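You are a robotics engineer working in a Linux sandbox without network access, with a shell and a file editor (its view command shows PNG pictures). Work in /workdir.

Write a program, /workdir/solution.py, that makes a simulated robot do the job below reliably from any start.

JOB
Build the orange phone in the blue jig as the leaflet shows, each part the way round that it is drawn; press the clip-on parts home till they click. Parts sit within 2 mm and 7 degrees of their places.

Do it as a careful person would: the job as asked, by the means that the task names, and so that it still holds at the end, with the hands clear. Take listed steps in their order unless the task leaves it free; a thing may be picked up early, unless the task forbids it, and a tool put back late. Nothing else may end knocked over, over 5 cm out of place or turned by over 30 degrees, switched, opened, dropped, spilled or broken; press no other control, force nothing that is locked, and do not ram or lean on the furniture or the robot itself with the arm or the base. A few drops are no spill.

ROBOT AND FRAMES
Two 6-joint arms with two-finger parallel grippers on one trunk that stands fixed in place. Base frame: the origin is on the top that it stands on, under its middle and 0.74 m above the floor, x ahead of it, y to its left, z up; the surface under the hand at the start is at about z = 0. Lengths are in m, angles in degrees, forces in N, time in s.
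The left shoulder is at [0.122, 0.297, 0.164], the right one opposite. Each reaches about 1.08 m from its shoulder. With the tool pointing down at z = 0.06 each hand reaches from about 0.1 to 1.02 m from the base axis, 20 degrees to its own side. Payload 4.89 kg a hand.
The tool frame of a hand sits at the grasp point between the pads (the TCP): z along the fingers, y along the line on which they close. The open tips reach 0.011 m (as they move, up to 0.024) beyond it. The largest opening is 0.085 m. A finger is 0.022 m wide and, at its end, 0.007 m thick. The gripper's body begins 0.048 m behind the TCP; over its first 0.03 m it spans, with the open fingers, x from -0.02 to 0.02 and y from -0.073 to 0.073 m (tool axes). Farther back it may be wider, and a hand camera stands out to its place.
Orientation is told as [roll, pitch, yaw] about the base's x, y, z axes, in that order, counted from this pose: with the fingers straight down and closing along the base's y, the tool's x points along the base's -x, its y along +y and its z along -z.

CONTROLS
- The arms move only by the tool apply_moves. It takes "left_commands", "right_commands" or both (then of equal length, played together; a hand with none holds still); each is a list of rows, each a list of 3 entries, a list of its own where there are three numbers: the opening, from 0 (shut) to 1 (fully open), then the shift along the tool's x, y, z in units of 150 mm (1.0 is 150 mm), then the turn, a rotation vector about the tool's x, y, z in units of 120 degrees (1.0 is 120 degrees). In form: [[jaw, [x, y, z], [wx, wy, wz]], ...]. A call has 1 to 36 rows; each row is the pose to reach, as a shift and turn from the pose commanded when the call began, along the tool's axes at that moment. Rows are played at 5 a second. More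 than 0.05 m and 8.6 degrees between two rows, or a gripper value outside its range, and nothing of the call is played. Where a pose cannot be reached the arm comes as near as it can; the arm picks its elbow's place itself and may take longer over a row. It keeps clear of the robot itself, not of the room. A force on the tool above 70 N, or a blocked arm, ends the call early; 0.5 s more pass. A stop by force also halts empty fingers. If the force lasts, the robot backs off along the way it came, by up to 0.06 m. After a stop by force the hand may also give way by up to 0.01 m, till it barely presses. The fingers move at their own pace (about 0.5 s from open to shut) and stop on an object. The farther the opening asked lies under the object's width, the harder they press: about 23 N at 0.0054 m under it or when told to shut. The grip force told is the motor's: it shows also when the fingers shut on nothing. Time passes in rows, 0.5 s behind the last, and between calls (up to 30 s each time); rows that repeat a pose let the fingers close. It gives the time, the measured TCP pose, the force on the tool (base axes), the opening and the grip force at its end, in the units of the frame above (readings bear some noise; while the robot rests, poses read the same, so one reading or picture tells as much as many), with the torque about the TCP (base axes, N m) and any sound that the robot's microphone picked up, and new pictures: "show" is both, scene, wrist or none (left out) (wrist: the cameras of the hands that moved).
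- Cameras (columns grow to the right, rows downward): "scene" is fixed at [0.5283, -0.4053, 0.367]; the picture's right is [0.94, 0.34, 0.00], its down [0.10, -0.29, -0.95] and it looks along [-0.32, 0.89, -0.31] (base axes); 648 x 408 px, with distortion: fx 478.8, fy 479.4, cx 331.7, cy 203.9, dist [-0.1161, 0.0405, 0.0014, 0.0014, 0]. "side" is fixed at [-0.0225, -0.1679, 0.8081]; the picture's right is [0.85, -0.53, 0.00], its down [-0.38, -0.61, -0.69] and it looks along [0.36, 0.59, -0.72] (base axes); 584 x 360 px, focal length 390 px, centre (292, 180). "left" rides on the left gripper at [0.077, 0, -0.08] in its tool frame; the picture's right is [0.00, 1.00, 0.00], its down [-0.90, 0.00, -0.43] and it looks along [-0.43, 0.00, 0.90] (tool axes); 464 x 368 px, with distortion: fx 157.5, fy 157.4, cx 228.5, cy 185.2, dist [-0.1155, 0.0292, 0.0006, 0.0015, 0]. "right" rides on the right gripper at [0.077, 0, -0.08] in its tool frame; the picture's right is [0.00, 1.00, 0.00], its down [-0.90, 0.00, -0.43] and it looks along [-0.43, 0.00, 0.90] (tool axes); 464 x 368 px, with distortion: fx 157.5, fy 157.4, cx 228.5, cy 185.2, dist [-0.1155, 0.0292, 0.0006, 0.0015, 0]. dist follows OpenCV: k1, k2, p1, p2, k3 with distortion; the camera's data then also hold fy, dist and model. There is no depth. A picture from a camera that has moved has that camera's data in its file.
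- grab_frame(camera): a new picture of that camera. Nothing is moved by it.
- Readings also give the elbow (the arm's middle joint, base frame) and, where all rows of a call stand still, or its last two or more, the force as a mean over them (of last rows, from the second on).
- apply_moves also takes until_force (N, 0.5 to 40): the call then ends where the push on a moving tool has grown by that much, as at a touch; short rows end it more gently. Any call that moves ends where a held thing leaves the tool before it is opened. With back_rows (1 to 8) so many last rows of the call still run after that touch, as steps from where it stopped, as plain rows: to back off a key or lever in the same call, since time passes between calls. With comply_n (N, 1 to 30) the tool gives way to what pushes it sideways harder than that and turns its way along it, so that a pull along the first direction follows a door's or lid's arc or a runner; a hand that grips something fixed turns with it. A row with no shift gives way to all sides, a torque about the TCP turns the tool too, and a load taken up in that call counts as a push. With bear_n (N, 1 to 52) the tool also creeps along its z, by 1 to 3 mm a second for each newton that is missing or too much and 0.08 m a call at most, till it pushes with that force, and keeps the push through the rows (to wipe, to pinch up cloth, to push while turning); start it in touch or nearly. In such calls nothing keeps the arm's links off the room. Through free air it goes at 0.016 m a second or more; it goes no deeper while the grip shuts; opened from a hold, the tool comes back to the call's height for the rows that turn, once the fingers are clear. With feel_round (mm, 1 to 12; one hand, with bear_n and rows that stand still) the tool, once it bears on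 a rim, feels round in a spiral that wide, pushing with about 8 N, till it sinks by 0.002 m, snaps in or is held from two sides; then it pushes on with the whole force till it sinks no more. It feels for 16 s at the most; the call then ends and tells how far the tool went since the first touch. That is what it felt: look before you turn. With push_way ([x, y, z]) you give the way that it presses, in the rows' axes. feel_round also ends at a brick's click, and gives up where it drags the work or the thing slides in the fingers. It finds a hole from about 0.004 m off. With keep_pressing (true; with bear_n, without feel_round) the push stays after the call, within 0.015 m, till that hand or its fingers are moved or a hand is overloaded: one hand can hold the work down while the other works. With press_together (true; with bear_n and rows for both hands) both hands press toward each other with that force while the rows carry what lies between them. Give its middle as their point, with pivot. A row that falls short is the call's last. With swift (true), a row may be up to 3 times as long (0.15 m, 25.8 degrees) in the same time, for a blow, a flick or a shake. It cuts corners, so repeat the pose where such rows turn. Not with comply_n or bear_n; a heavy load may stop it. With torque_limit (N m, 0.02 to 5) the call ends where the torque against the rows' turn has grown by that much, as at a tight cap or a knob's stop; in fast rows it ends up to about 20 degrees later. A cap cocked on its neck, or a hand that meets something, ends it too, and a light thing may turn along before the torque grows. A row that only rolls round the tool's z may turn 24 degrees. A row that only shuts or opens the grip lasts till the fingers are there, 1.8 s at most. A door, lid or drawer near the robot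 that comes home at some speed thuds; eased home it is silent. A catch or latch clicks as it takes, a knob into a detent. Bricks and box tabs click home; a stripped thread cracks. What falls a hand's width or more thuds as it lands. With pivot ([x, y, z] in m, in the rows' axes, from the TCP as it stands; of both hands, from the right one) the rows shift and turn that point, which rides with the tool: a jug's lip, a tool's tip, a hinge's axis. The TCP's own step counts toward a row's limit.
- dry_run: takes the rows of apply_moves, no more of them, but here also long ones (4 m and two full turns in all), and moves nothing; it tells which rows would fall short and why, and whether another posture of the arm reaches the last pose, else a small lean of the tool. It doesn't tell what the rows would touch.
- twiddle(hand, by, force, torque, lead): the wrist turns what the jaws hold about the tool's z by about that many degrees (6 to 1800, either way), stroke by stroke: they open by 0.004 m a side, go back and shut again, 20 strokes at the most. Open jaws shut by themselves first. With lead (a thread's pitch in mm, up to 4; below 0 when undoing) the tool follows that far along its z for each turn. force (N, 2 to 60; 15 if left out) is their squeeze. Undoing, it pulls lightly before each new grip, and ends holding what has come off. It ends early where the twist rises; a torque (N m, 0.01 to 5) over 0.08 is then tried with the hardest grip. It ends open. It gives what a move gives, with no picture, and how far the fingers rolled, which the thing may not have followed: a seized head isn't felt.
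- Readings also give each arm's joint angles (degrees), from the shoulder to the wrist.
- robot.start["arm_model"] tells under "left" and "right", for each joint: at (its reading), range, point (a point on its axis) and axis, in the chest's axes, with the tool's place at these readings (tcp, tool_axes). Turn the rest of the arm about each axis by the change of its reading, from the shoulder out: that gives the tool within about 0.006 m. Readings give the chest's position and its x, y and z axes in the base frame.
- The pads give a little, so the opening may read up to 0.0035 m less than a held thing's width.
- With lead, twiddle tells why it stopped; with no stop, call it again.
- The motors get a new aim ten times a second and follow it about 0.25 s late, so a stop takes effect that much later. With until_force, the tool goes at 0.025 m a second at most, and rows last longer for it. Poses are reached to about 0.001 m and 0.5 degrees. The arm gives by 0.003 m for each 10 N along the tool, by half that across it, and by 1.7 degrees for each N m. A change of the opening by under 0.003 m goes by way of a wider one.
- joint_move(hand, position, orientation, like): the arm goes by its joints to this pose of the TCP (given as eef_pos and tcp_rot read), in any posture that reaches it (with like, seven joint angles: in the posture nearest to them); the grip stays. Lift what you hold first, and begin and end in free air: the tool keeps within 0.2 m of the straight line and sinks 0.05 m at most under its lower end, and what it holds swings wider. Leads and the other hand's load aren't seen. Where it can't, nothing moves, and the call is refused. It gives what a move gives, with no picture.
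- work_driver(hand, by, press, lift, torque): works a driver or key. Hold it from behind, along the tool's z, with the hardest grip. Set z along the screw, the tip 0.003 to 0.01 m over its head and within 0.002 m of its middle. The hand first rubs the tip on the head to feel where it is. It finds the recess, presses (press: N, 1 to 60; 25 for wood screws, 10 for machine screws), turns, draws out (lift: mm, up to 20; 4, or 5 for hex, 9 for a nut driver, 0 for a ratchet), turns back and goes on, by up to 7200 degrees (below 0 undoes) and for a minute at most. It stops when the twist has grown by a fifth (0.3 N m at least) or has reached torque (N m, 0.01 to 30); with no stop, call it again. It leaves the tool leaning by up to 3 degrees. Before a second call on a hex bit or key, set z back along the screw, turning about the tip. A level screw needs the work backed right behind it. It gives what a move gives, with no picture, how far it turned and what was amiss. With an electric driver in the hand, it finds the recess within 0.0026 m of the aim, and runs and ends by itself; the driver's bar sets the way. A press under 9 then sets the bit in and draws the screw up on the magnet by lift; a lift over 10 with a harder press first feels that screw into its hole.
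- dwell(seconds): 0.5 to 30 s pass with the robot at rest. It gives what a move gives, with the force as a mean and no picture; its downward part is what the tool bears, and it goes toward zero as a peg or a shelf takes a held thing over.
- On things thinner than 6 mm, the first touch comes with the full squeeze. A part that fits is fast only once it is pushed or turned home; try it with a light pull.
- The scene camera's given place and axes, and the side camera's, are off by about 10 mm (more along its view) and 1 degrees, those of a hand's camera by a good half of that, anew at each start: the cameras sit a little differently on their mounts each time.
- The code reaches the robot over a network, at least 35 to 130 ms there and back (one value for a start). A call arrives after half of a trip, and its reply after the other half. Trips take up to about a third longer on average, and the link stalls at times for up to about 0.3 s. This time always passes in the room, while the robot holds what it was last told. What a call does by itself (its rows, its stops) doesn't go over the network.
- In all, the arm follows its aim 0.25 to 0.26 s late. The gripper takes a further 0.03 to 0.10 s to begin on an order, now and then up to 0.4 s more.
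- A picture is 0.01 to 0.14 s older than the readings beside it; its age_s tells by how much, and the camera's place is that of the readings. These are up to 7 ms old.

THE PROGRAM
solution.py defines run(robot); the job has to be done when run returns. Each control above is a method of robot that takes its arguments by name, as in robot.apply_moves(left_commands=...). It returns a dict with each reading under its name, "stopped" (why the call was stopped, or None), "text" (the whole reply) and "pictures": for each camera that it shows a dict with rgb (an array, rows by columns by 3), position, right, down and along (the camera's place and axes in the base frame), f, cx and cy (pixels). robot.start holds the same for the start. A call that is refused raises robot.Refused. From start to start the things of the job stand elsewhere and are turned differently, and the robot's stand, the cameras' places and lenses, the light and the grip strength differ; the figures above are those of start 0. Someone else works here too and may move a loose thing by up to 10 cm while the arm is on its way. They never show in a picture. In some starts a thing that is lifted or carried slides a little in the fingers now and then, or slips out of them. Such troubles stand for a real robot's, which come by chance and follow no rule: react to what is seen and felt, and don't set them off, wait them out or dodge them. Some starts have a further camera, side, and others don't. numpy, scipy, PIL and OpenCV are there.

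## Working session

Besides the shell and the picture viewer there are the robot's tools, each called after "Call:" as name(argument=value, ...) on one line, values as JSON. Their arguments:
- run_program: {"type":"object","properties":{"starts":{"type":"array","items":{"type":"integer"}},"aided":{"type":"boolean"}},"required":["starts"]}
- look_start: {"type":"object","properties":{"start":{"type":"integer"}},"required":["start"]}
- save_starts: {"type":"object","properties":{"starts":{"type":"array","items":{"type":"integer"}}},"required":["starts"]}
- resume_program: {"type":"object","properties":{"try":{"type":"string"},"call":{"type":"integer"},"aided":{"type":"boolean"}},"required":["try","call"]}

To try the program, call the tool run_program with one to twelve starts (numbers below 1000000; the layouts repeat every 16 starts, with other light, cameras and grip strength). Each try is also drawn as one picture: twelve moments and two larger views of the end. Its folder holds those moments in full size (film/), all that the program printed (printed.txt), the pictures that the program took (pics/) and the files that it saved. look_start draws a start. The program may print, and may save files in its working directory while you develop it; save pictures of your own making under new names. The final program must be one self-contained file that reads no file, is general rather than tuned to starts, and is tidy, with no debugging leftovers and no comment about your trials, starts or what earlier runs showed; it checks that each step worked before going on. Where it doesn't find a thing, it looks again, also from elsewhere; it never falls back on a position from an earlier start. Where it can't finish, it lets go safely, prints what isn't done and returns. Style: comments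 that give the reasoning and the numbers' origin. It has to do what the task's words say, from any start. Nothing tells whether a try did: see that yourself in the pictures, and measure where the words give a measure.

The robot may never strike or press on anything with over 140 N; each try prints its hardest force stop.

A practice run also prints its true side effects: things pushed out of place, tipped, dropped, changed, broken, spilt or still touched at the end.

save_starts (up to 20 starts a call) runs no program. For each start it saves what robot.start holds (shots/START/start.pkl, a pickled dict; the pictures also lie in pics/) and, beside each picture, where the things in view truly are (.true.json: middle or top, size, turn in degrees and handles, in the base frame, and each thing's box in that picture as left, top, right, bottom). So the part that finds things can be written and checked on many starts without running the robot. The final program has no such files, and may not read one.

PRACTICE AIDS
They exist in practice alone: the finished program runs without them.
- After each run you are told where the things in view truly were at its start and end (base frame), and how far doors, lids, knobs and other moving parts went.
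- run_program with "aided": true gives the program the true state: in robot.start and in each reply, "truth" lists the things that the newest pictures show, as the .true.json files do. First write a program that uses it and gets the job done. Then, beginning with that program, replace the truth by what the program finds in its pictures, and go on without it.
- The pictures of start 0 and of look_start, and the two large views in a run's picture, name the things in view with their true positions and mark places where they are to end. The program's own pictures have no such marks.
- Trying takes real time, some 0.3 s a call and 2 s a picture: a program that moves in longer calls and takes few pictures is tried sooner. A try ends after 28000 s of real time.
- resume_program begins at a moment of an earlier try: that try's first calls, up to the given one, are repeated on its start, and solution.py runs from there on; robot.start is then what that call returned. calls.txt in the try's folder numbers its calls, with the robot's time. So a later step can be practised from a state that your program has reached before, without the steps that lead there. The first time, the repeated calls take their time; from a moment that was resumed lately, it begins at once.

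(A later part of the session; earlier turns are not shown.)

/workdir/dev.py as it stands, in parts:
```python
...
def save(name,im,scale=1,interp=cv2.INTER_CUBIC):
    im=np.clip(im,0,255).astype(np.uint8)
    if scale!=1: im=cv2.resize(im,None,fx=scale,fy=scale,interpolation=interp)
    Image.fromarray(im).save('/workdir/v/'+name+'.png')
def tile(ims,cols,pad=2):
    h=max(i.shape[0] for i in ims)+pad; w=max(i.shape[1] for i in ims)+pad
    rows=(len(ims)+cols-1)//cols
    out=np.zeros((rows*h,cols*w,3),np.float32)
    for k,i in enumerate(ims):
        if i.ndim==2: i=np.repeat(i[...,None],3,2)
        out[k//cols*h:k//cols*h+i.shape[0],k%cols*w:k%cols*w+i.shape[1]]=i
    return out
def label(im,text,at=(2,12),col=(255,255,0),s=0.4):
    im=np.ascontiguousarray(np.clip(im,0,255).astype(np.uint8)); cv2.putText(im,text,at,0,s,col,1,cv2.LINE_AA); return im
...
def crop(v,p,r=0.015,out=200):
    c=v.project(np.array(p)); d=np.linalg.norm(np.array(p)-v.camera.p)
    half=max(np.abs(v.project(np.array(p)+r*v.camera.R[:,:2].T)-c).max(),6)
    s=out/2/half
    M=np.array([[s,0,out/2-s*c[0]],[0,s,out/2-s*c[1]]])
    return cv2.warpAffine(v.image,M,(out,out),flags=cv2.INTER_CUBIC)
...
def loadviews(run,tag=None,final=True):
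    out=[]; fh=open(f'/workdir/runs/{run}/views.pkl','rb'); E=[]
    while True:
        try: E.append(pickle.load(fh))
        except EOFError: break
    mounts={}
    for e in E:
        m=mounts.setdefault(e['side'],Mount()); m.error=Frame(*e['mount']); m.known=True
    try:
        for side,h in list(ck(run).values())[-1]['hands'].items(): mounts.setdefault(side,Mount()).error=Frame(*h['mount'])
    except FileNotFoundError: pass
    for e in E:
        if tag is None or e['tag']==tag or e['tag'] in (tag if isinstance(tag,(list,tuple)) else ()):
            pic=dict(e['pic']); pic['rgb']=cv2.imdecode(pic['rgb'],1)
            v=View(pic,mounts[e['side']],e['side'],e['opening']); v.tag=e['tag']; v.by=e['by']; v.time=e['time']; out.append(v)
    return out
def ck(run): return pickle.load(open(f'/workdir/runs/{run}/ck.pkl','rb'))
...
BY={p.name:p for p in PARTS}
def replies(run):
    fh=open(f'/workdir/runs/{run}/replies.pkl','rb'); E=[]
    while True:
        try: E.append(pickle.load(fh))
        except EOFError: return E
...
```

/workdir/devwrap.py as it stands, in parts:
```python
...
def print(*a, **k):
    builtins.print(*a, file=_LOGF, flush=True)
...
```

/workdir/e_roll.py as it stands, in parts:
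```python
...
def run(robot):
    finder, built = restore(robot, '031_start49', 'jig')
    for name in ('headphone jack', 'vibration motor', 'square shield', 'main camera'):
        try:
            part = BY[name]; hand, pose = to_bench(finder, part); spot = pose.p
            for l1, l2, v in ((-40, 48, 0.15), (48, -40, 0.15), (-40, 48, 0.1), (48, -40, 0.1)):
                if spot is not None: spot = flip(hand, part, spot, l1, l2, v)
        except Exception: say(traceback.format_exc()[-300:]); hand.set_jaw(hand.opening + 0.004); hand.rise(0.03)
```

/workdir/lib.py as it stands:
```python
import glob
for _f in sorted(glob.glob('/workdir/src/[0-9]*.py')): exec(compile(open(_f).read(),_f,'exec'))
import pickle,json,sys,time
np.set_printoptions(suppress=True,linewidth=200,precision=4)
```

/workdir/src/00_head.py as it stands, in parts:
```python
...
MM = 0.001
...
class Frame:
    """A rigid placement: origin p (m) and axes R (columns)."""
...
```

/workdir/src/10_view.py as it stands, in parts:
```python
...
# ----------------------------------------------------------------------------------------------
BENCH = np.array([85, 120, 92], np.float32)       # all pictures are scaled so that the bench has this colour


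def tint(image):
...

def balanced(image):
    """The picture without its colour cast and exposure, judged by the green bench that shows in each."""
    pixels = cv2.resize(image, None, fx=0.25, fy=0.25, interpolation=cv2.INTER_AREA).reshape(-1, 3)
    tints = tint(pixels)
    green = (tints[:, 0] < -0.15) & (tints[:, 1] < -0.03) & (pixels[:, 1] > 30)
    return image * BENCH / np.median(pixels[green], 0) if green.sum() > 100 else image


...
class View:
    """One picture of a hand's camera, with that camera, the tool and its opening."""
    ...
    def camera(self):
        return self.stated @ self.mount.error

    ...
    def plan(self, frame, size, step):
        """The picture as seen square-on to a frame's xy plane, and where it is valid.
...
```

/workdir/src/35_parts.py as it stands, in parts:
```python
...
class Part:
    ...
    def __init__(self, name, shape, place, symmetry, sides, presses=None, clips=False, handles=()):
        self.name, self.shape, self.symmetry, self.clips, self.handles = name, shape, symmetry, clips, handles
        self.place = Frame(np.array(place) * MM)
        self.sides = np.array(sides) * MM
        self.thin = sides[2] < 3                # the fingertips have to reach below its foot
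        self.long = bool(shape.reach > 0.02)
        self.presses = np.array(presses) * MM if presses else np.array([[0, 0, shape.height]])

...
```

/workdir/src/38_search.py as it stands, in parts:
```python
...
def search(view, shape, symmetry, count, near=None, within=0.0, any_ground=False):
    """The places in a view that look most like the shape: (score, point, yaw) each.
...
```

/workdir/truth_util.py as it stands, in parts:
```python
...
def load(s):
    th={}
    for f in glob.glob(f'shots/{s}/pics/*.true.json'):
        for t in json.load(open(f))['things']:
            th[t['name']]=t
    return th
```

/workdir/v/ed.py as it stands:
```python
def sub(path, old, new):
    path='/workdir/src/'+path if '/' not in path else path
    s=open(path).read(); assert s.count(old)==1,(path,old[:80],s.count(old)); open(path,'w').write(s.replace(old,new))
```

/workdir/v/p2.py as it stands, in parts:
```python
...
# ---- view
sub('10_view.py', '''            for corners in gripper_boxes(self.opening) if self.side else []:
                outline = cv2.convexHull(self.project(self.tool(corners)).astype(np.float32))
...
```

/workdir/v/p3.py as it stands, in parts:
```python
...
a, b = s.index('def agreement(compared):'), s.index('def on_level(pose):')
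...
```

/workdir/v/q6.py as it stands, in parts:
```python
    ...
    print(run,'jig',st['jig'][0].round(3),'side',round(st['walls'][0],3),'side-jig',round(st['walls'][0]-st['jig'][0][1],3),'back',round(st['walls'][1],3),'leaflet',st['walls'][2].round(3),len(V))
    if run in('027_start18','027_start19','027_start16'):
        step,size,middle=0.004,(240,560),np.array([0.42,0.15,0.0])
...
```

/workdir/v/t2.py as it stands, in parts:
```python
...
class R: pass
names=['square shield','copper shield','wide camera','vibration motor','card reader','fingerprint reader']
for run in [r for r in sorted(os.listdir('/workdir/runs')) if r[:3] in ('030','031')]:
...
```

```bash
cd /workdir/v; cat > t3.py <<'E'
import sys; sys.path.insert(0,'/workdir')
from dev import *
class R: pass
def truth(r):
    tr=r.get('truth') or []; return tr.get('things',tr) if isinstance(tr,dict) else tr
ims=[]
for run in ('031_start50','031_start63','030_start47'):
    T={}
    for n,tag,kw,r in replies(run)[:110]:
        for t in truth(r): T.setdefault(t['name'],t)
    c=np.array(T['square shield']['centre']); p=BY['square shield']
    V=[v for v in loadviews(run) if v.tag in('survey','square shield') and np.linalg.norm((v.camera.p-c)[:2])<0.8*v.camera.p[2] and v.camera.p[2]>0.16]
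    for v in V[:10]:
        H=search(v,p.shape,p.symmetry,6); k=[(i,h[0]) for i,h in enumerate(H) if np.linalg.norm((h[1]-c)[:2])<0.02]
        print(run,v.tag,v.by[2:4],(v.camera.p-c).round(2),k,[round(h[0],2) for h in H])
        ims.append(label(crop(v,c,0.03,150),f"{run[-2:]} {k and round(k[0][1],2)}"))
save('a',tile(ims,8))
E
python3 t3.py | cut -c1-200
```

```text
031_start50 survey ['survey', 'start'] [0.14 0.02 0.22] [] [np.float32(0.17), np.float32(0.08), np.float32(0.03), np.float32(0.01), np.float32(0.01), np.float32(0.0)]
031_start50 survey ['survey', 'start'] [-0.05  0.02  0.22] [] [np.float32(0.3), np.float32(0.27), np.float32(0.14), np.float32(0.14), np.float32(0.12), np.float32(0.11)]
031_start50 survey ['survey', 'start'] [-0.05 -0.17  0.23] [] [np.float32(0.11), np.float32(0.1), np.float32(0.09), np.float32(0.09), np.float32(0.07), np.float32(0.06)]
031_start50 square shield ['survey', 'whereabouts'] [0.   0.13 0.22] [(0, np.float32(0.25239336))] [np.float32(0.25), np.float32(0.12), np.float32(0.08), np.float32(0.07), np.float32(0.05), np.float32
031_start50 square shield ['survey', 'whereabouts'] [ 0.   -0.06  0.22] [] [np.float32(0.12), np.float32(0.09), np.float32(0.08), np.float32(0.06), np.float32(0.05), np.float32(0.05)]
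031_start50 square shield ['survey', 'whereabouts'] [-0.04  0.04  0.16] [] [np.float32(0.31), np.float32(0.28), np.float32(0.26), np.float32(0.25), np.float32(0.22), np.float32(0.16)]
031_start50 square shield ['survey', 'whereabouts'] [0.1  0.04 0.16] [(4, np.float32(0.038443625))] [np.float32(0.25), np.float32(0.23), np.float32(0.23), np.float32(0.09), np.float32(0.04), np.float3
031_start50 square shield ['survey', 'whereabouts'] [-0.04 -0.1   0.16] [(1, np.float32(0.104994655))] [np.float32(0.11), np.float32(0.1), np.float32(0.1), np.float32(0.09), np.float32(0.09), np.float
031_start63 survey ['run', '<module>'] [0.2  0.01 0.36] [] [np.float32(0.48), np.float32(0.45), np.float32(0.4), np.float32(0.34), np.float32(0.3), np.float32(0.29)]
031_start63 survey ['survey', 'start'] [0.1  0.15 0.23] [(2, np.float32(0.20052123))] [np.float32(0.24), np.float32(0.22), np.float32(0.2), np.float32(0.2), np.float32(0.18), np.float32(0.16)]
031_start63 survey ['survey', 'start'] [-0.1   0.15  0.23] [(0, np.float32(0.37997973))] [np.float32(0.38), np.float32(0.3), np.float32(0.23), np.float32(0.22), np.float32(0.19), np.float32(0.14)]
031_start63 survey ['survey', 'start'] [-0.09 -0.04  0.22] [] [np.float32(0.27), np.float32(0.23), np.float32(0.21), np.float32(0.2), np.float32(0.19), np.float32(0.16)]
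031_start63 survey ['survey', 'start'] [ 0.1  -0.04  0.21] [] [np.float32(0.25), np.float32(0.22), np.float32(0.19), np.float32(0.17), np.float32(0.17), np.float32(0.17)]
030_start47 survey ['run', '<module>'] [ 0.27 -0.05  0.34] [] [np.float32(0.43), np.float32(0.38), np.float32(0.37), np.float32(0.36), np.float32(0.34), np.float32(0.3)]
030_start47 survey ['survey', 'start'] [0.1  0.12 0.23] [(1, np.float32(0.24868119))] [np.float32(0.45), np.float32(0.25), np.float32(0.2), np.float32(0.18), np.float32(0.17), np.float32(0.16)]
030_start47 survey ['survey', 'start'] [-0.09  0.12  0.23] [(1, np.float32(0.4301911)), (4, np.float32(0.17897666))] [np.float32(0.52), np.float32(0.43), np.float32(0.2), np.float32(0.2), np.float32(0
030_start47 survey ['survey', 'start'] [-0.09 -0.06  0.23] [(1, np.float32(0.30588078))] [np.float32(0.31), np.float32(0.31), np.float32(0.26), np.float32(0.19), np.float32(0.12), np.float32(0.08)]
030_start47 survey ['survey', 'start'] [ 0.1  -0.07  0.23] [(0, np.float32(0.26749933))] [np.float32(0.27), np.float32(0.19), np.float32(0.18), np.float32(0.15), np.float32(0.14), np.float32(0.11)]
```

View /workdir/v/a.png

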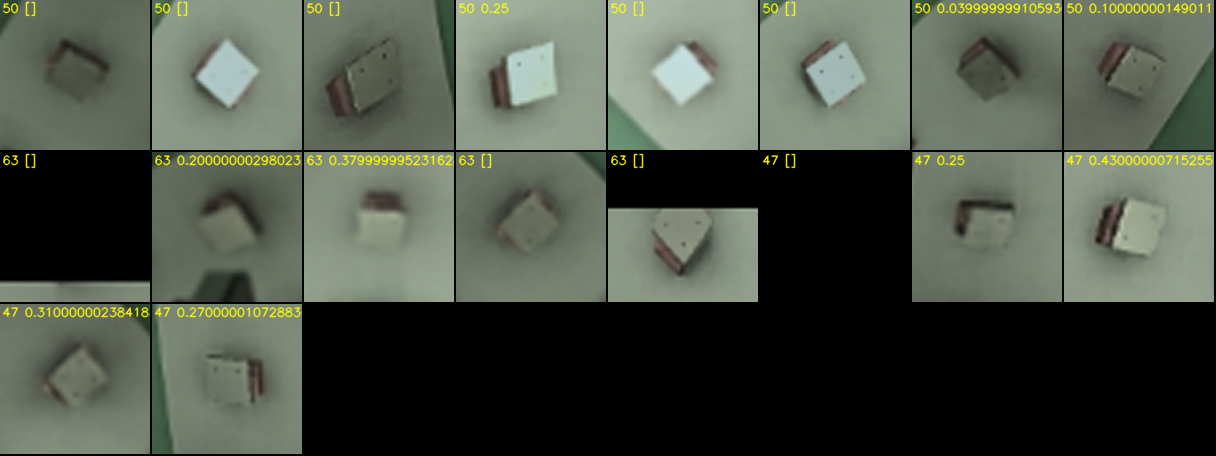

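```bash
cd /workdir/v; cat > t4.py <<'E'
import sys,os; sys.path.insert(0,'/workdir')
from dev import *
def truth(r):
    tr=r.get('truth') or []; return tr.get('things',tr) if isinstance(tr,dict) else tr
rows=[]
for run in [r for r in sorted(os.listdir('/workdir/runs')) if r[:3] in ('027','030','031')]:
    T={}
    try: E=replies(run)[:110]
    except Exception: continue
    for n,tag,kw,r in E:
        for t in truth(r): T.setdefault(t['name'],t)
    if 'square shield' not in T: continue
    c=np.array(T['square shield']['centre'])+[0,0,.002]
    V=[v for v in loadviews(run) if (v.tag=='survey' or v.tag=='square shield' and 'inspect' in v.by) and np.linalg.norm((v.camera.p-c)[:2])<0.7*v.camera.p[2] and 0.1<v.camera.p[2]<0.3]
    s=''
    for v in V[:6]:
        im,ok=v.plan(Frame(c),(41,41),MM)
        if not ok.all(): continue
        top=np.median(im[18:23,18:23].reshape(-1,3),0); ring=np.median(np.r_[im[0],im[-1],im[:,0],im[:,-1]],0)
        ang=np.degrees(np.arctan2(np.linalg.norm((v.camera.p-c)[:2]),v.camera.p[2]-c[2]))
        s+=f" {ang:.0f}°{top.round().astype(int)}"
    print(run[-2:],ring.round(),s)
E
python3 t4.py | cut -c1-200
```

```text
16 [151. 165. 145.]  31°[124 133 114] 30°[148 158 136] 1°[183 201 183] 30°[169 183 159]
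18 [137. 148. 129.]  35°[ 93 104  89] 12°[126 138 118] 36°[107 116  97] 5°[194 209 185] 24°[ 95 101  85]
19 [ 96. 105.  91.]  34°[115 126 106] 31°[130 142 120] 23°[121 131 112] 34°[106 114  97] 24°[128 140 118] 10°[153 164 143]
20 [136. 147. 131.]  31°[183 194 171] 17°[174 185 164]
21 [134. 144. 128.]  26°[186 196 173] 23°[153 162 142]
23 [138. 148. 131.]  21°[195 205 178] 27°[128 135 115]
26 [ 97. 105.  90.]  36°[138 147 126] 26°[192 205 179] 31°[ 96 102  85] 1°[205 219 196] 31°[86 92 77] 1°[145 155 133]
29 [138. 149. 132.]  19°[124 132 115] 29°[146 158 138] 8°[181 194 171]
30 [119. 129. 115.]  31°[184 199 176] 21°[162 172 152]
31 [168. 182. 161.]  36°[116 123 106] 35°[146 155 133] 25°[102 108  90] 33°[172 184 156] 14°[254 267 242]
36 [131. 140. 125.]  30°[161 171 151] 20°[187 198 176] 0°[122 129 111] 29°[143 154 132] 1°[120 126 109] 29°[136 144 125]
37 [139. 150. 133.]  28°[155 164 145] 23°[173 183 163]
38 [118. 128. 113.]  22°[185 197 173] 33°[135 145 123] 34°[124 131 114] 32°[188 202 178] 38°[150 158 139]
40 [147. 161. 145.]  25°[167 180 159] 25°[162 174 154] 1°[190 218 212] 27°[152 164 144]
43 [177. 191. 171.]  30°[101 108  91] 29°[181 193 168] 33°[84 91 73] 1°[259 276 251] 27°[252 268 240]
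44 [111. 121. 106.]  23°[182 202 193] 26°[164 177 154] 1°[193 217 206] 26°[162 174 151] 1°[191 204 182] 27°[116 125 108]
45 [113. 123. 107.]  17°[132 139 121] 30°[159 167 145] 0°[194 211 182] 28°[152 161 139]
47 [118. 129. 112.]  35°[114 123 105] 35°[156 166 144] 25°[109 116  97] 28°[111 120 104]
48 [127. 136. 121.]  29°[126 135 116] 30°[147 156 136] 2°[199 220 210] 20°[196 210 188]
49 [150. 162. 145.]  29°[156 164 145] 36°[136 144 124] 34°[133 141 122] 25°[149 158 140] 1°[211 229 214] 28°[198 211 189]
50 [112. 122. 108.]  33°[76 83 69] 14°[173 199 198] 24°[176 187 165] 12°[ 97 102  87]
51 [119. 132. 114.]  30°[131 141 121] 36°[155 167 142] 33°[108 115  95] 24°[151 161 138] 1°[170 187 167] 29°[123 134 114]
52 [129. 141. 125.]  27°[161 175 153] 21°[173 194 178] 0°[170 187 170] 28°[162 177 155] 1°[ 99 105  89] 27°[129 137 119]
53 [107. 115. 101.]  26°[170 178 154] 22°[192 202 175] 1°[184 193 167] 27°[175 183 159] 1°[104 110  94]
55 [148. 160. 142.]  37°[164 174 152] 22°[162 174 152] 1°[218 231 208] 27°[200 213 187]
57 [147. 156. 140.]  12°[193 198 180] 32°[137 146 127] 30°[213 227 205]
58 [119. 129. 114.]  33°[139 149 133] 24°[186 199 174] 31°[78 83 68] 1°[181 192 169] 28°[123 132 113]
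60 [123. 134. 116.]  26°[204 213 190] 23°[169 179 156] 1°[180 190 167] 30°[175 186 161]
62 [136. 145. 128.]  28°[138 144 125] 24°[182 191 165]
63 [106. 116. 101.]  25°[100 107  89] 6°[217 224 204] 25°[77 83 69]
```

```bash
cd /workdir/v; cat > t5.py <<'E'
import sys,os; sys.path.insert(0,'/workdir')
from dev import *
import lib
def truth(r):
    tr=r.get('truth') or []; return tr.get('things',tr) if isinstance(tr,dict) else tr
for run in ['031_start50','030_start40','030_start44','031_start48','031_start49','030_start43','031_start63','027_start16','027_start31']:
    T={}
    for n,tag,kw,r in replies(run)[:110]:
        for t in truth(r): T.setdefault(t['name'],t)
    c=np.array(T['square shield']['centre'])+[0,0,.002]
    keep=View.__init__.__globals__['balanced']; View.__init__.__globals__['balanced']=lambda i:i
    V=[v for v in loadviews(run) if (v.tag=='survey' or v.tag=='square shield' and 'inspect' in v.by) and np.linalg.norm((v.camera.p-c)[:2])<0.7*v.camera.p[2] and 0.1<v.camera.p[2]<0.3]
    View.__init__.__globals__['balanced']=keep
    s=''
    for v in V[:6]:
        im,ok=v.plan(Frame(c),(41,41),MM); b=keep(v.image); g=(b.reshape(-1,3).sum(0)/v.image.reshape(-1,3).sum(0))
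        if not ok.all(): continue
        top=np.median(im[18:23,18:23].reshape(-1,3),0)
        s+=f" {top.round().astype(int)}"
    print(run[-2:],g.round(2),v.image.reshape(-1,3).max(0),s)
E
python3 t5.py | cut -c1-200
```

```text
50 [0.74 0.87 0.89] [241. 238. 226.]  [116 109  92] [243 241 238] [232 209 180] [132 117  97]
40 [0.78 0.91 0.92] [238. 213. 191.]  [189 175 153] [172 163 146] [255 255 244] [194 180 157]
44 [0.75 0.85 0.81] [239. 229. 209.]  [238 232 231] [232 224 199] [255 249 249] [225 212 193] [240 227 211] [156 147 132]
48 [0.85 0.94 0.9 ] [253. 250. 241.]  [149 143 129] [161 154 141] [255 255 255] [231 223 208]
49 [0.95 1.09 1.1 ] [231. 222. 220.]  [155 142 124] [131 120 103] [122 112  96] [148 136 119] [249 235 218] [209 193 172]
43 [1.04 1.14 1.12] [253. 247. 231.]  [133 132 124] [237 235 225] [92 90 75] [240 233 217] [242 234 215]
63 [0.82 0.85 0.77] [206. 234. 219.]  [140 144 132] [255 255 255] [94 97 89]
16 [0.7  0.79 0.73] [255. 252. 240.]  [151 153 144] [180 182 173] [244 241 237] [240 232 218]
31 [1.   1.05 0.95] [255. 255. 255.]  [155 156 147] [184 183 173] [102 104  95] [163 165 155] [255 255 255]
```

```bash
cd /workdir/v; python3 - <<'E'
from ed import sub
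sub('10_view.py', """    return image * BENCH / np.median(pixels[green], 0) if green.sum() > 100 else image
""", """    scaled = image * BENCH / np.median(pixels[green], 0) if green.sum() > 100 else image
    # From about 200 on the sensor levels off, so glare loses the cast and would come out in the opposite hue.
    glare = np.clip((image.min(-1, keepdims=True) - 185) / 35, 0, 1)
    return scaled + glare * (scaled.mean(-1, keepdims=True) * WHITE - scaled)
""")
sub('10_view.py', """bench has this colour
""", """bench has this colour
WHITE = np.array([1, 1.06, 0.94], np.float32)     # white and grey things then have this hue
""")
E
python3 t3.py | cut -c1-120 | head -8; cat ../src/20_room.py | head -70
```

```text
031_start50 survey ['survey', 'start'] [0.14 0.02 0.22] [] [np.float32(0.17), np.float32(0.08), np.float32(0.03), np.flo
031_start50 survey ['survey', 'start'] [-0.05  0.02  0.22] [(0, np.float32(0.7510524))] [np.float32(0.75), np.float32(0.
031_start50 survey ['survey', 'start'] [-0.05 -0.17  0.23] [] [np.float32(0.12), np.float32(0.11), np.float32(0.1), np.f
031_start50 square shield ['survey', 'whereabouts'] [0.   0.13 0.22] [(0, np.float32(0.6704129)), (1, np.float32(0.21100
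031_start50 square shield ['survey', 'whereabouts'] [ 0.   -0.06  0.22] [(0, np.float32(0.42810494))] [np.float32(0.43),
031_start50 square shield ['survey', 'whereabouts'] [-0.04  0.04  0.16] [(0, np.float32(0.66285455))] [np.float32(0.66),
031_start50 square shield ['survey', 'whereabouts'] [0.1  0.04 0.16] [(4, np.float32(0.03843659))] [np.float32(0.25), np
031_start50 square shield ['survey', 'whereabouts'] [-0.04 -0.1   0.16] [(1, np.float32(0.10499966))] [np.float32(0.11),
# ----------------------------------------------------------------------------------------------
# The room: walls and the leaflet, from where the green bench top ends
# ----------------------------------------------------------------------------------------------
def bench_maps(views, frame, size, step):
    """Per cell of the bench plane: in how many views it is green, and in how many it shows at all."""
    green, seen = np.zeros(size, np.float32), np.zeros(size, np.float32)
    for view in views:
        image, valid = view.plan(frame, size, step)
        tints = tint(cv2.GaussianBlur(image, (0, 0), 0.7))
        likely = valid & (tints[..., 0] < -0.15) & (tints[..., 1] < -0.03)
        if likely.sum() > 200:
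            bench = np.median(tints[likely], 0)
            green += valid & (np.linalg.norm(tints - bench, axis=-1) < 0.42 * np.linalg.norm(bench))
            seen += valid
    return green, seen


def bench_end(bench, other):
    """The row of a map at which a wall stands, square to the robot: a long straight border with little
    bench beyond it. Some there may be, since the bench's light tints a wall green in places."""
    border = (bench[:-3] & other[3:]).sum(1)
    beyond = bench.sum() - np.cumsum(bench.sum(1))[:-3]
    return np.argmax(border - beyond / 30)


def survey_room(room, views, doubt):
    """Puts the side wall, the back wall and the leaflet into the room, each grown by doubt (m)."""
    step, size, middle = 0.004, (240, 560), np.array([0.42, 0.15, 0.0])
    green, seen = bench_maps(views, Frame(middle), size, step)
    x, y = [middle[i] + (np.arange(size[i]) - (size[i] - 1) / 2) * step for i in (0, 1)]
    bench = cv2.morphologyEx((green > 0).astype(np.uint8), cv2.MORPH_OPEN, np.ones((3, 3), np.uint8)) > 0
    other = ~bench & (seen > 0)
    side_wall, back_wall = y[bench_end(bench.T, other.T)], x[bench_end(bench, other)]
    room.put("side wall", Frame([0, side_wall - doubt, 0]), [((0, -1, 0), (0, 0, 0))])
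    room.put("back wall", Frame([back_wall - doubt, 0, 0]), [((-1, 0, 0), (0, 0, 0))])

    # The leaflet is an A3 sheet leaning back at 60 degrees on a foot 0.19 m deep. No view shows green
    # within that footprint, and some show green right round it.
    width, depth = 0.42, 0.19
    evidence = np.where(green > 0, 1.0, np.where(seen > 0, -1.0, 0.0)).astype(np.float32)
    u, v = np.meshgrid(np.arange(-12, 48) * step, np.arange(-66, 67) * step, indexing="ij")
    best = (-np.inf,)
    for yaw in np.arange(-10, 10.1, 0.5):
        a, b, _ = np.moveaxis(np.stack([u, v, 0 * u], -1) @ turn_z(yaw), -1, 0)
        outside = np.maximum(-a, abs(b) - width / 2)
        weights = np.where(outside < -0.016, -0.2, np.where(outside < 0.016, np.clip(outside / step, -1, 1), 0))
        scores = cv2.matchTemplate(evidence, (weights * (a < depth - 0.03)).astype(np.float32), cv2.TM_CCORR)
        scores[x[12:][:len(scores)] > back_wall - depth + 0.03] = -np.inf
        scores[x[12:][:len(scores)] < back_wall - depth - 0.12] = -np.inf
        scores[:, y[66:][:scores.shape[1]] > side_wall - width / 2] = -np.inf
        scores[:, y[66:][:scores.shape[1]] < side_wall - 1.0] = -np.inf
        row, column = np.unravel_index(scores.argmax(), scores.shape)
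        if scores[row, column] > best[0]:
            best = (scores[row, column], Frame([x[row + 12], y[column + 66], 0], turn_z(yaw)))
    leaflet = best[1]
    slope = [((-0.866, 0, 0.5), (-doubt, 0, 0)), ((0, 0, 1), (0, 0, 0.26 + doubt))]
    room.put("leaflet", leaflet, slope + [((0, s, 0), (0, s * (width / 2 + doubt), 0)) for s in (1, -1)])
    # Another job's leaflet stands farther right, over 0.5 m on.
    room.put("next leaflet", Frame(leaflet.p - [0.03, 0.65, 0]), slope + [((0, 1, 0), (0, 0, 0))])
    return side_wall, back_wall, leaflet
```

```bash
cd /workdir; python3 - <<'E'
import json,glob,collections
c=collections.Counter()
for f in glob.glob('shots/*/pics/*.true.json'):
    d=json.load(open(f)); T=d.get('things',d) if isinstance(d,dict) else d
    for t in T: c[t['name']]+=1
print(c)
E
grep -c "does not show" runs/03[01]_*/log.txt | tr '\n' ' '; grep -h -B3 -A4 "does not show" runs/03[01]_*/log.txt | cut -c1-150 | head -40; python3 - <<'E'
import pickle,glob
import sys; sys.path.insert(0,'/workdir')
from dev import *
for run in sorted(glob.glob('/workdir/runs/03[01]_*')):
    C=ck(run.split('/')[-1]); k=list(C)
    a=C[k[0]]['hands']['right']['phone'][0]; b=C[k[-1]]['hands']['right']['phone'][0]
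    print(run[-2:],(a*1e3).round(1),((b-a)*1e3).round(1),end=' | ')
E
```

```text
Counter({'phone frame': 64, 'earpiece': 64, 'selfie camera': 64, 'headphone jack': 64, 'loudspeaker': 64, 'vibration motor': 64, 'green main board': 64, 'blue port board': 64, 'teal battery': 64, 'fingerprint reader': 64, 'main camera': 64, 'wide camera': 64, 'square shield': 64, 'copper shield': 64, 'orange link strip': 64, 'card reader': 56, 'large bracket': 8})
runs/030_start36/log.txt:1 runs/030_start37/log.txt:0 runs/030_start38/log.txt:2 runs/030_start40/log.txt:0 runs/030_start43/log.txt:0 runs/030_start44/log.txt:1 runs/030_start45/log.txt:0 runs/030_start47/log.txt:0 runs/031_start48/log.txt:0 runs/031_start49/log.txt:1 runs/031_start50/log.txt:0 runs/031_start51/log.txt:0 runs/031_start52/log.txt:1 runs/031_start53/log.txt:1 runs/031_start55/log.txt:0 runs/031_start57/log.txt:0 runs/031_start58/log.txt:1 runs/031_start60/log.txt:0 runs/031_start62/log.txt:0 runs/031_start63/log.txt:0 main camera: in place, clicked home
  right seen [180.8 -75.7  12.7] -4.9 tilt 0.0 agreed 0.46
  hover [1.06 0.43 0.  ] expl -0.28
  square shield: it does not show where it was seen
  right seen [181.5 -77.   12.7] 85.3 tilt 0.0 agreed 0.58
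  hover [ 0.37 -0.6   0.  ] expl -0.28
  grip c270 l0 d 3.3 short 1.2 cost -3.0 ferry False right: w 0.4 f 22.9 [ 0.27 -0.25  1.04]
  lift [ 0.36 -0.31  0.13]
--
== jig: call 76 t 152 cpu 35
  right seen [215.3 385.9  12.4] -88.4 tilt 0.0 agreed 0.78
  hover [ 0.05 -0.71  0.  ] expl 0.02
  phone frame: it does not show where it was seen
  right seen [209.7 384.8  12.4] -93.7 tilt 0.0 agreed 0.65
  hover [-0.27 -0.39  0.  ] expl 0.57
  grip c90 l42 d 6.0 short 0.0 cost -1.1 ferry False right: w 0.2 f 15.3 [0.25 0.13 0.46]
  lift [ 0.09 -0.08 -0.24]
--
main camera: in place, clicked home
  right seen [ 273.6 -118.6   12.4] 75.7 tilt 0.0 agreed 0.68
  hover [-1.1   0.11  0.  ] expl 0.04
  square shield: it does not show where it was seen
  right seen [ 274.  -118.3   12.4] 75.8 tilt 0.0 agreed 0.47
  hover [-0.66 -0.29  0.  ] expl 0.17
  grip c90 l0 d 3.3 short 1.2 cost -3.0 ferry False right: w 0.3 f 17.5 [0.26 0.15 0.37]
  lift [0.03 0.09 0.44]
--
main camera: in place, clicked home
  right seen [ 319.6 -264.5   12.4] -0.2 tilt 0.0 agreed 0.67
  hover [1.11 0.02 0.  ] expl 0.02
  square shield: it does not show where it was seen
  right seen [ 319.6 -264.3   12.4] -0.1 tilt 0.0 agreed 0.68
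  hover [0.75 0.49 0.  ] expl -0.24
  grip c270 l0 d 3.3 short 1.2 cost -3.0 ferry False right: w 0.2 f 22.8 [-0.06 -0.15  0.29]
  lift [-0.34 -0.17 -0.12]
--
link strip: in place, clicked home
  left seen [425.2 557.1  -0.7] 105.1 tilt 0.0 agreed 0.84
  hover [0.03 0.03 0.  ] expl -0.83
  large bracket: it does not show where it was seen
36 [280.2 135.   15.7] [0.2 0.3 0. ] | 37 [280.4 135.   15.5] [0. 0. 0.] | 38 [279.7  35.   15.4] [ 0.6 -0.1  0. ] | 40 [330.2 -65.3  15.6] [0.5 0.  0. ] | 43 [329.6 -65.1  15.7] [0.4 0.5 0. ] | 44 [329.7 -65.3  15.4] [ 0.4 -0.2  0. ] | 45 [329.5 184.9  15.4] [ 0.2 -0.2  0. ] | 47 [329.7 -65.4  15.4] [-0.4  0.1  0. ] | 48 [329.8 434.7  15.6] [0.4 0.3 0. ] | 49 [329.7  84.6  15.6] [ 0.4 -0.1  0. ] | 50 [330.2 -64.8  15.7] [0.2 0.2 0. ] | 51 [330.3 -65.7  15.2] [0.3 0.4 0. ] | 52 [279.4 135.1  15.3] [ 0.2 -0.2  0. ] | 53 [280.9 135.4  15.6] [ 0.2 -0.1  0. ] | 55 [330.1 335.   15.5] [0.4 0.3 0. ] | 57 [329.8 -64.7  15.4] [ 0.3 -0.   0. ] | 58 [330.6  35.1  15.6] [ 0.5 -0.4  0. ] | 60 [329.8 -64.2  15.6] [0.2 0.1 0. ] | 62 [329.8 335.3  15.4] [0.2 0.  0. ] | 63 [330.3 -65.1  15.7] [ 0.5 -0.1  0. ] | 
```

```bash
cd /workdir; sed -n '/INJECT earpiece/,$p' runs/038_start67/log.txt | head -14 | cut -c1-200; sed -n '/INJECT main cam/,$p' runs/038_start67/log.txt | head -9 | cut -c1-200; grep -h "  change" runs/038_start6[67]/log.txt | awk '{print $2}' | sort | uniq -c | tr '\n' ' '
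```

```text
  INJECT earpiece at [ 328. -103.   63.] call 199
  earpiece: injected slip
  the fingers stand 2.6 mm apart instead of 8.6
  change 0.18 median 0.03 at [312.  -8.  23.]
      T lies [ 335. -126.   24.] yaw 170.0 tilt 9 z [0.021, 0.028] asked [312.  -8.] jig [61.  6.] call 210
  left seen
      T lies [ 335. -126.   24.] yaw 170.0 tilt 9 z [0.021, 0.028] asked [ 341. -102.] jig [61.  6.] call 214
  right seen
      T lies [ 335. -126.   24.] yaw 170.0 tilt 9 z [0.021, 0.028] asked [410.  89.] jig [61.  6.] call 224
  right seen
      T lies [ 335. -126.   24.] yaw 170.0 tilt 9 z [0.021, 0.028] asked [411.  89.] jig [61.  6.] call 228
  right seen [0: [411.9  94.5  -0.4] 82 tilt 0.0 0.30 0.12]
  hover [-2.45 -1.84  0.  ] expl -0.19
  earpiece: it does not show where it was seen
  INJECT main camera at [336. -38.  67.] call 1250
  main camera: injected slip
  the fingers stand 8.8 mm apart instead of 13.6
  change 0.27 median 0.02 at [329. -26.  23.]
      T lies [421. -26.   3.] yaw -91.0 tilt 0 z [0.0, 0.006] asked [329. -26.] jig [-40.  91.] call 1260
  right seen
      T lies [421. -26.   3.] yaw -91.0 tilt 0 z [0.0, 0.006] asked [346. -38.] jig [-40.  91.] call 1264
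  right seen [0: [336.3 -44.1  23.4] 90 tilt 0.0 0.38 0.40]
  hover [ 0.1  -1.09  0.  ] expl 0.48
      1 0.10       1 0.14       2 0.17       1 0.18       3 0.20       9 0.21       5 0.22       1 0.23       1 0.24       1 0.25       1 0.26       2 0.27       2 0.28       2 0.30       7 0.31       2 0.33      12 0.34      16 0.35       3 0.36       5 0.37       5 0.39 
```

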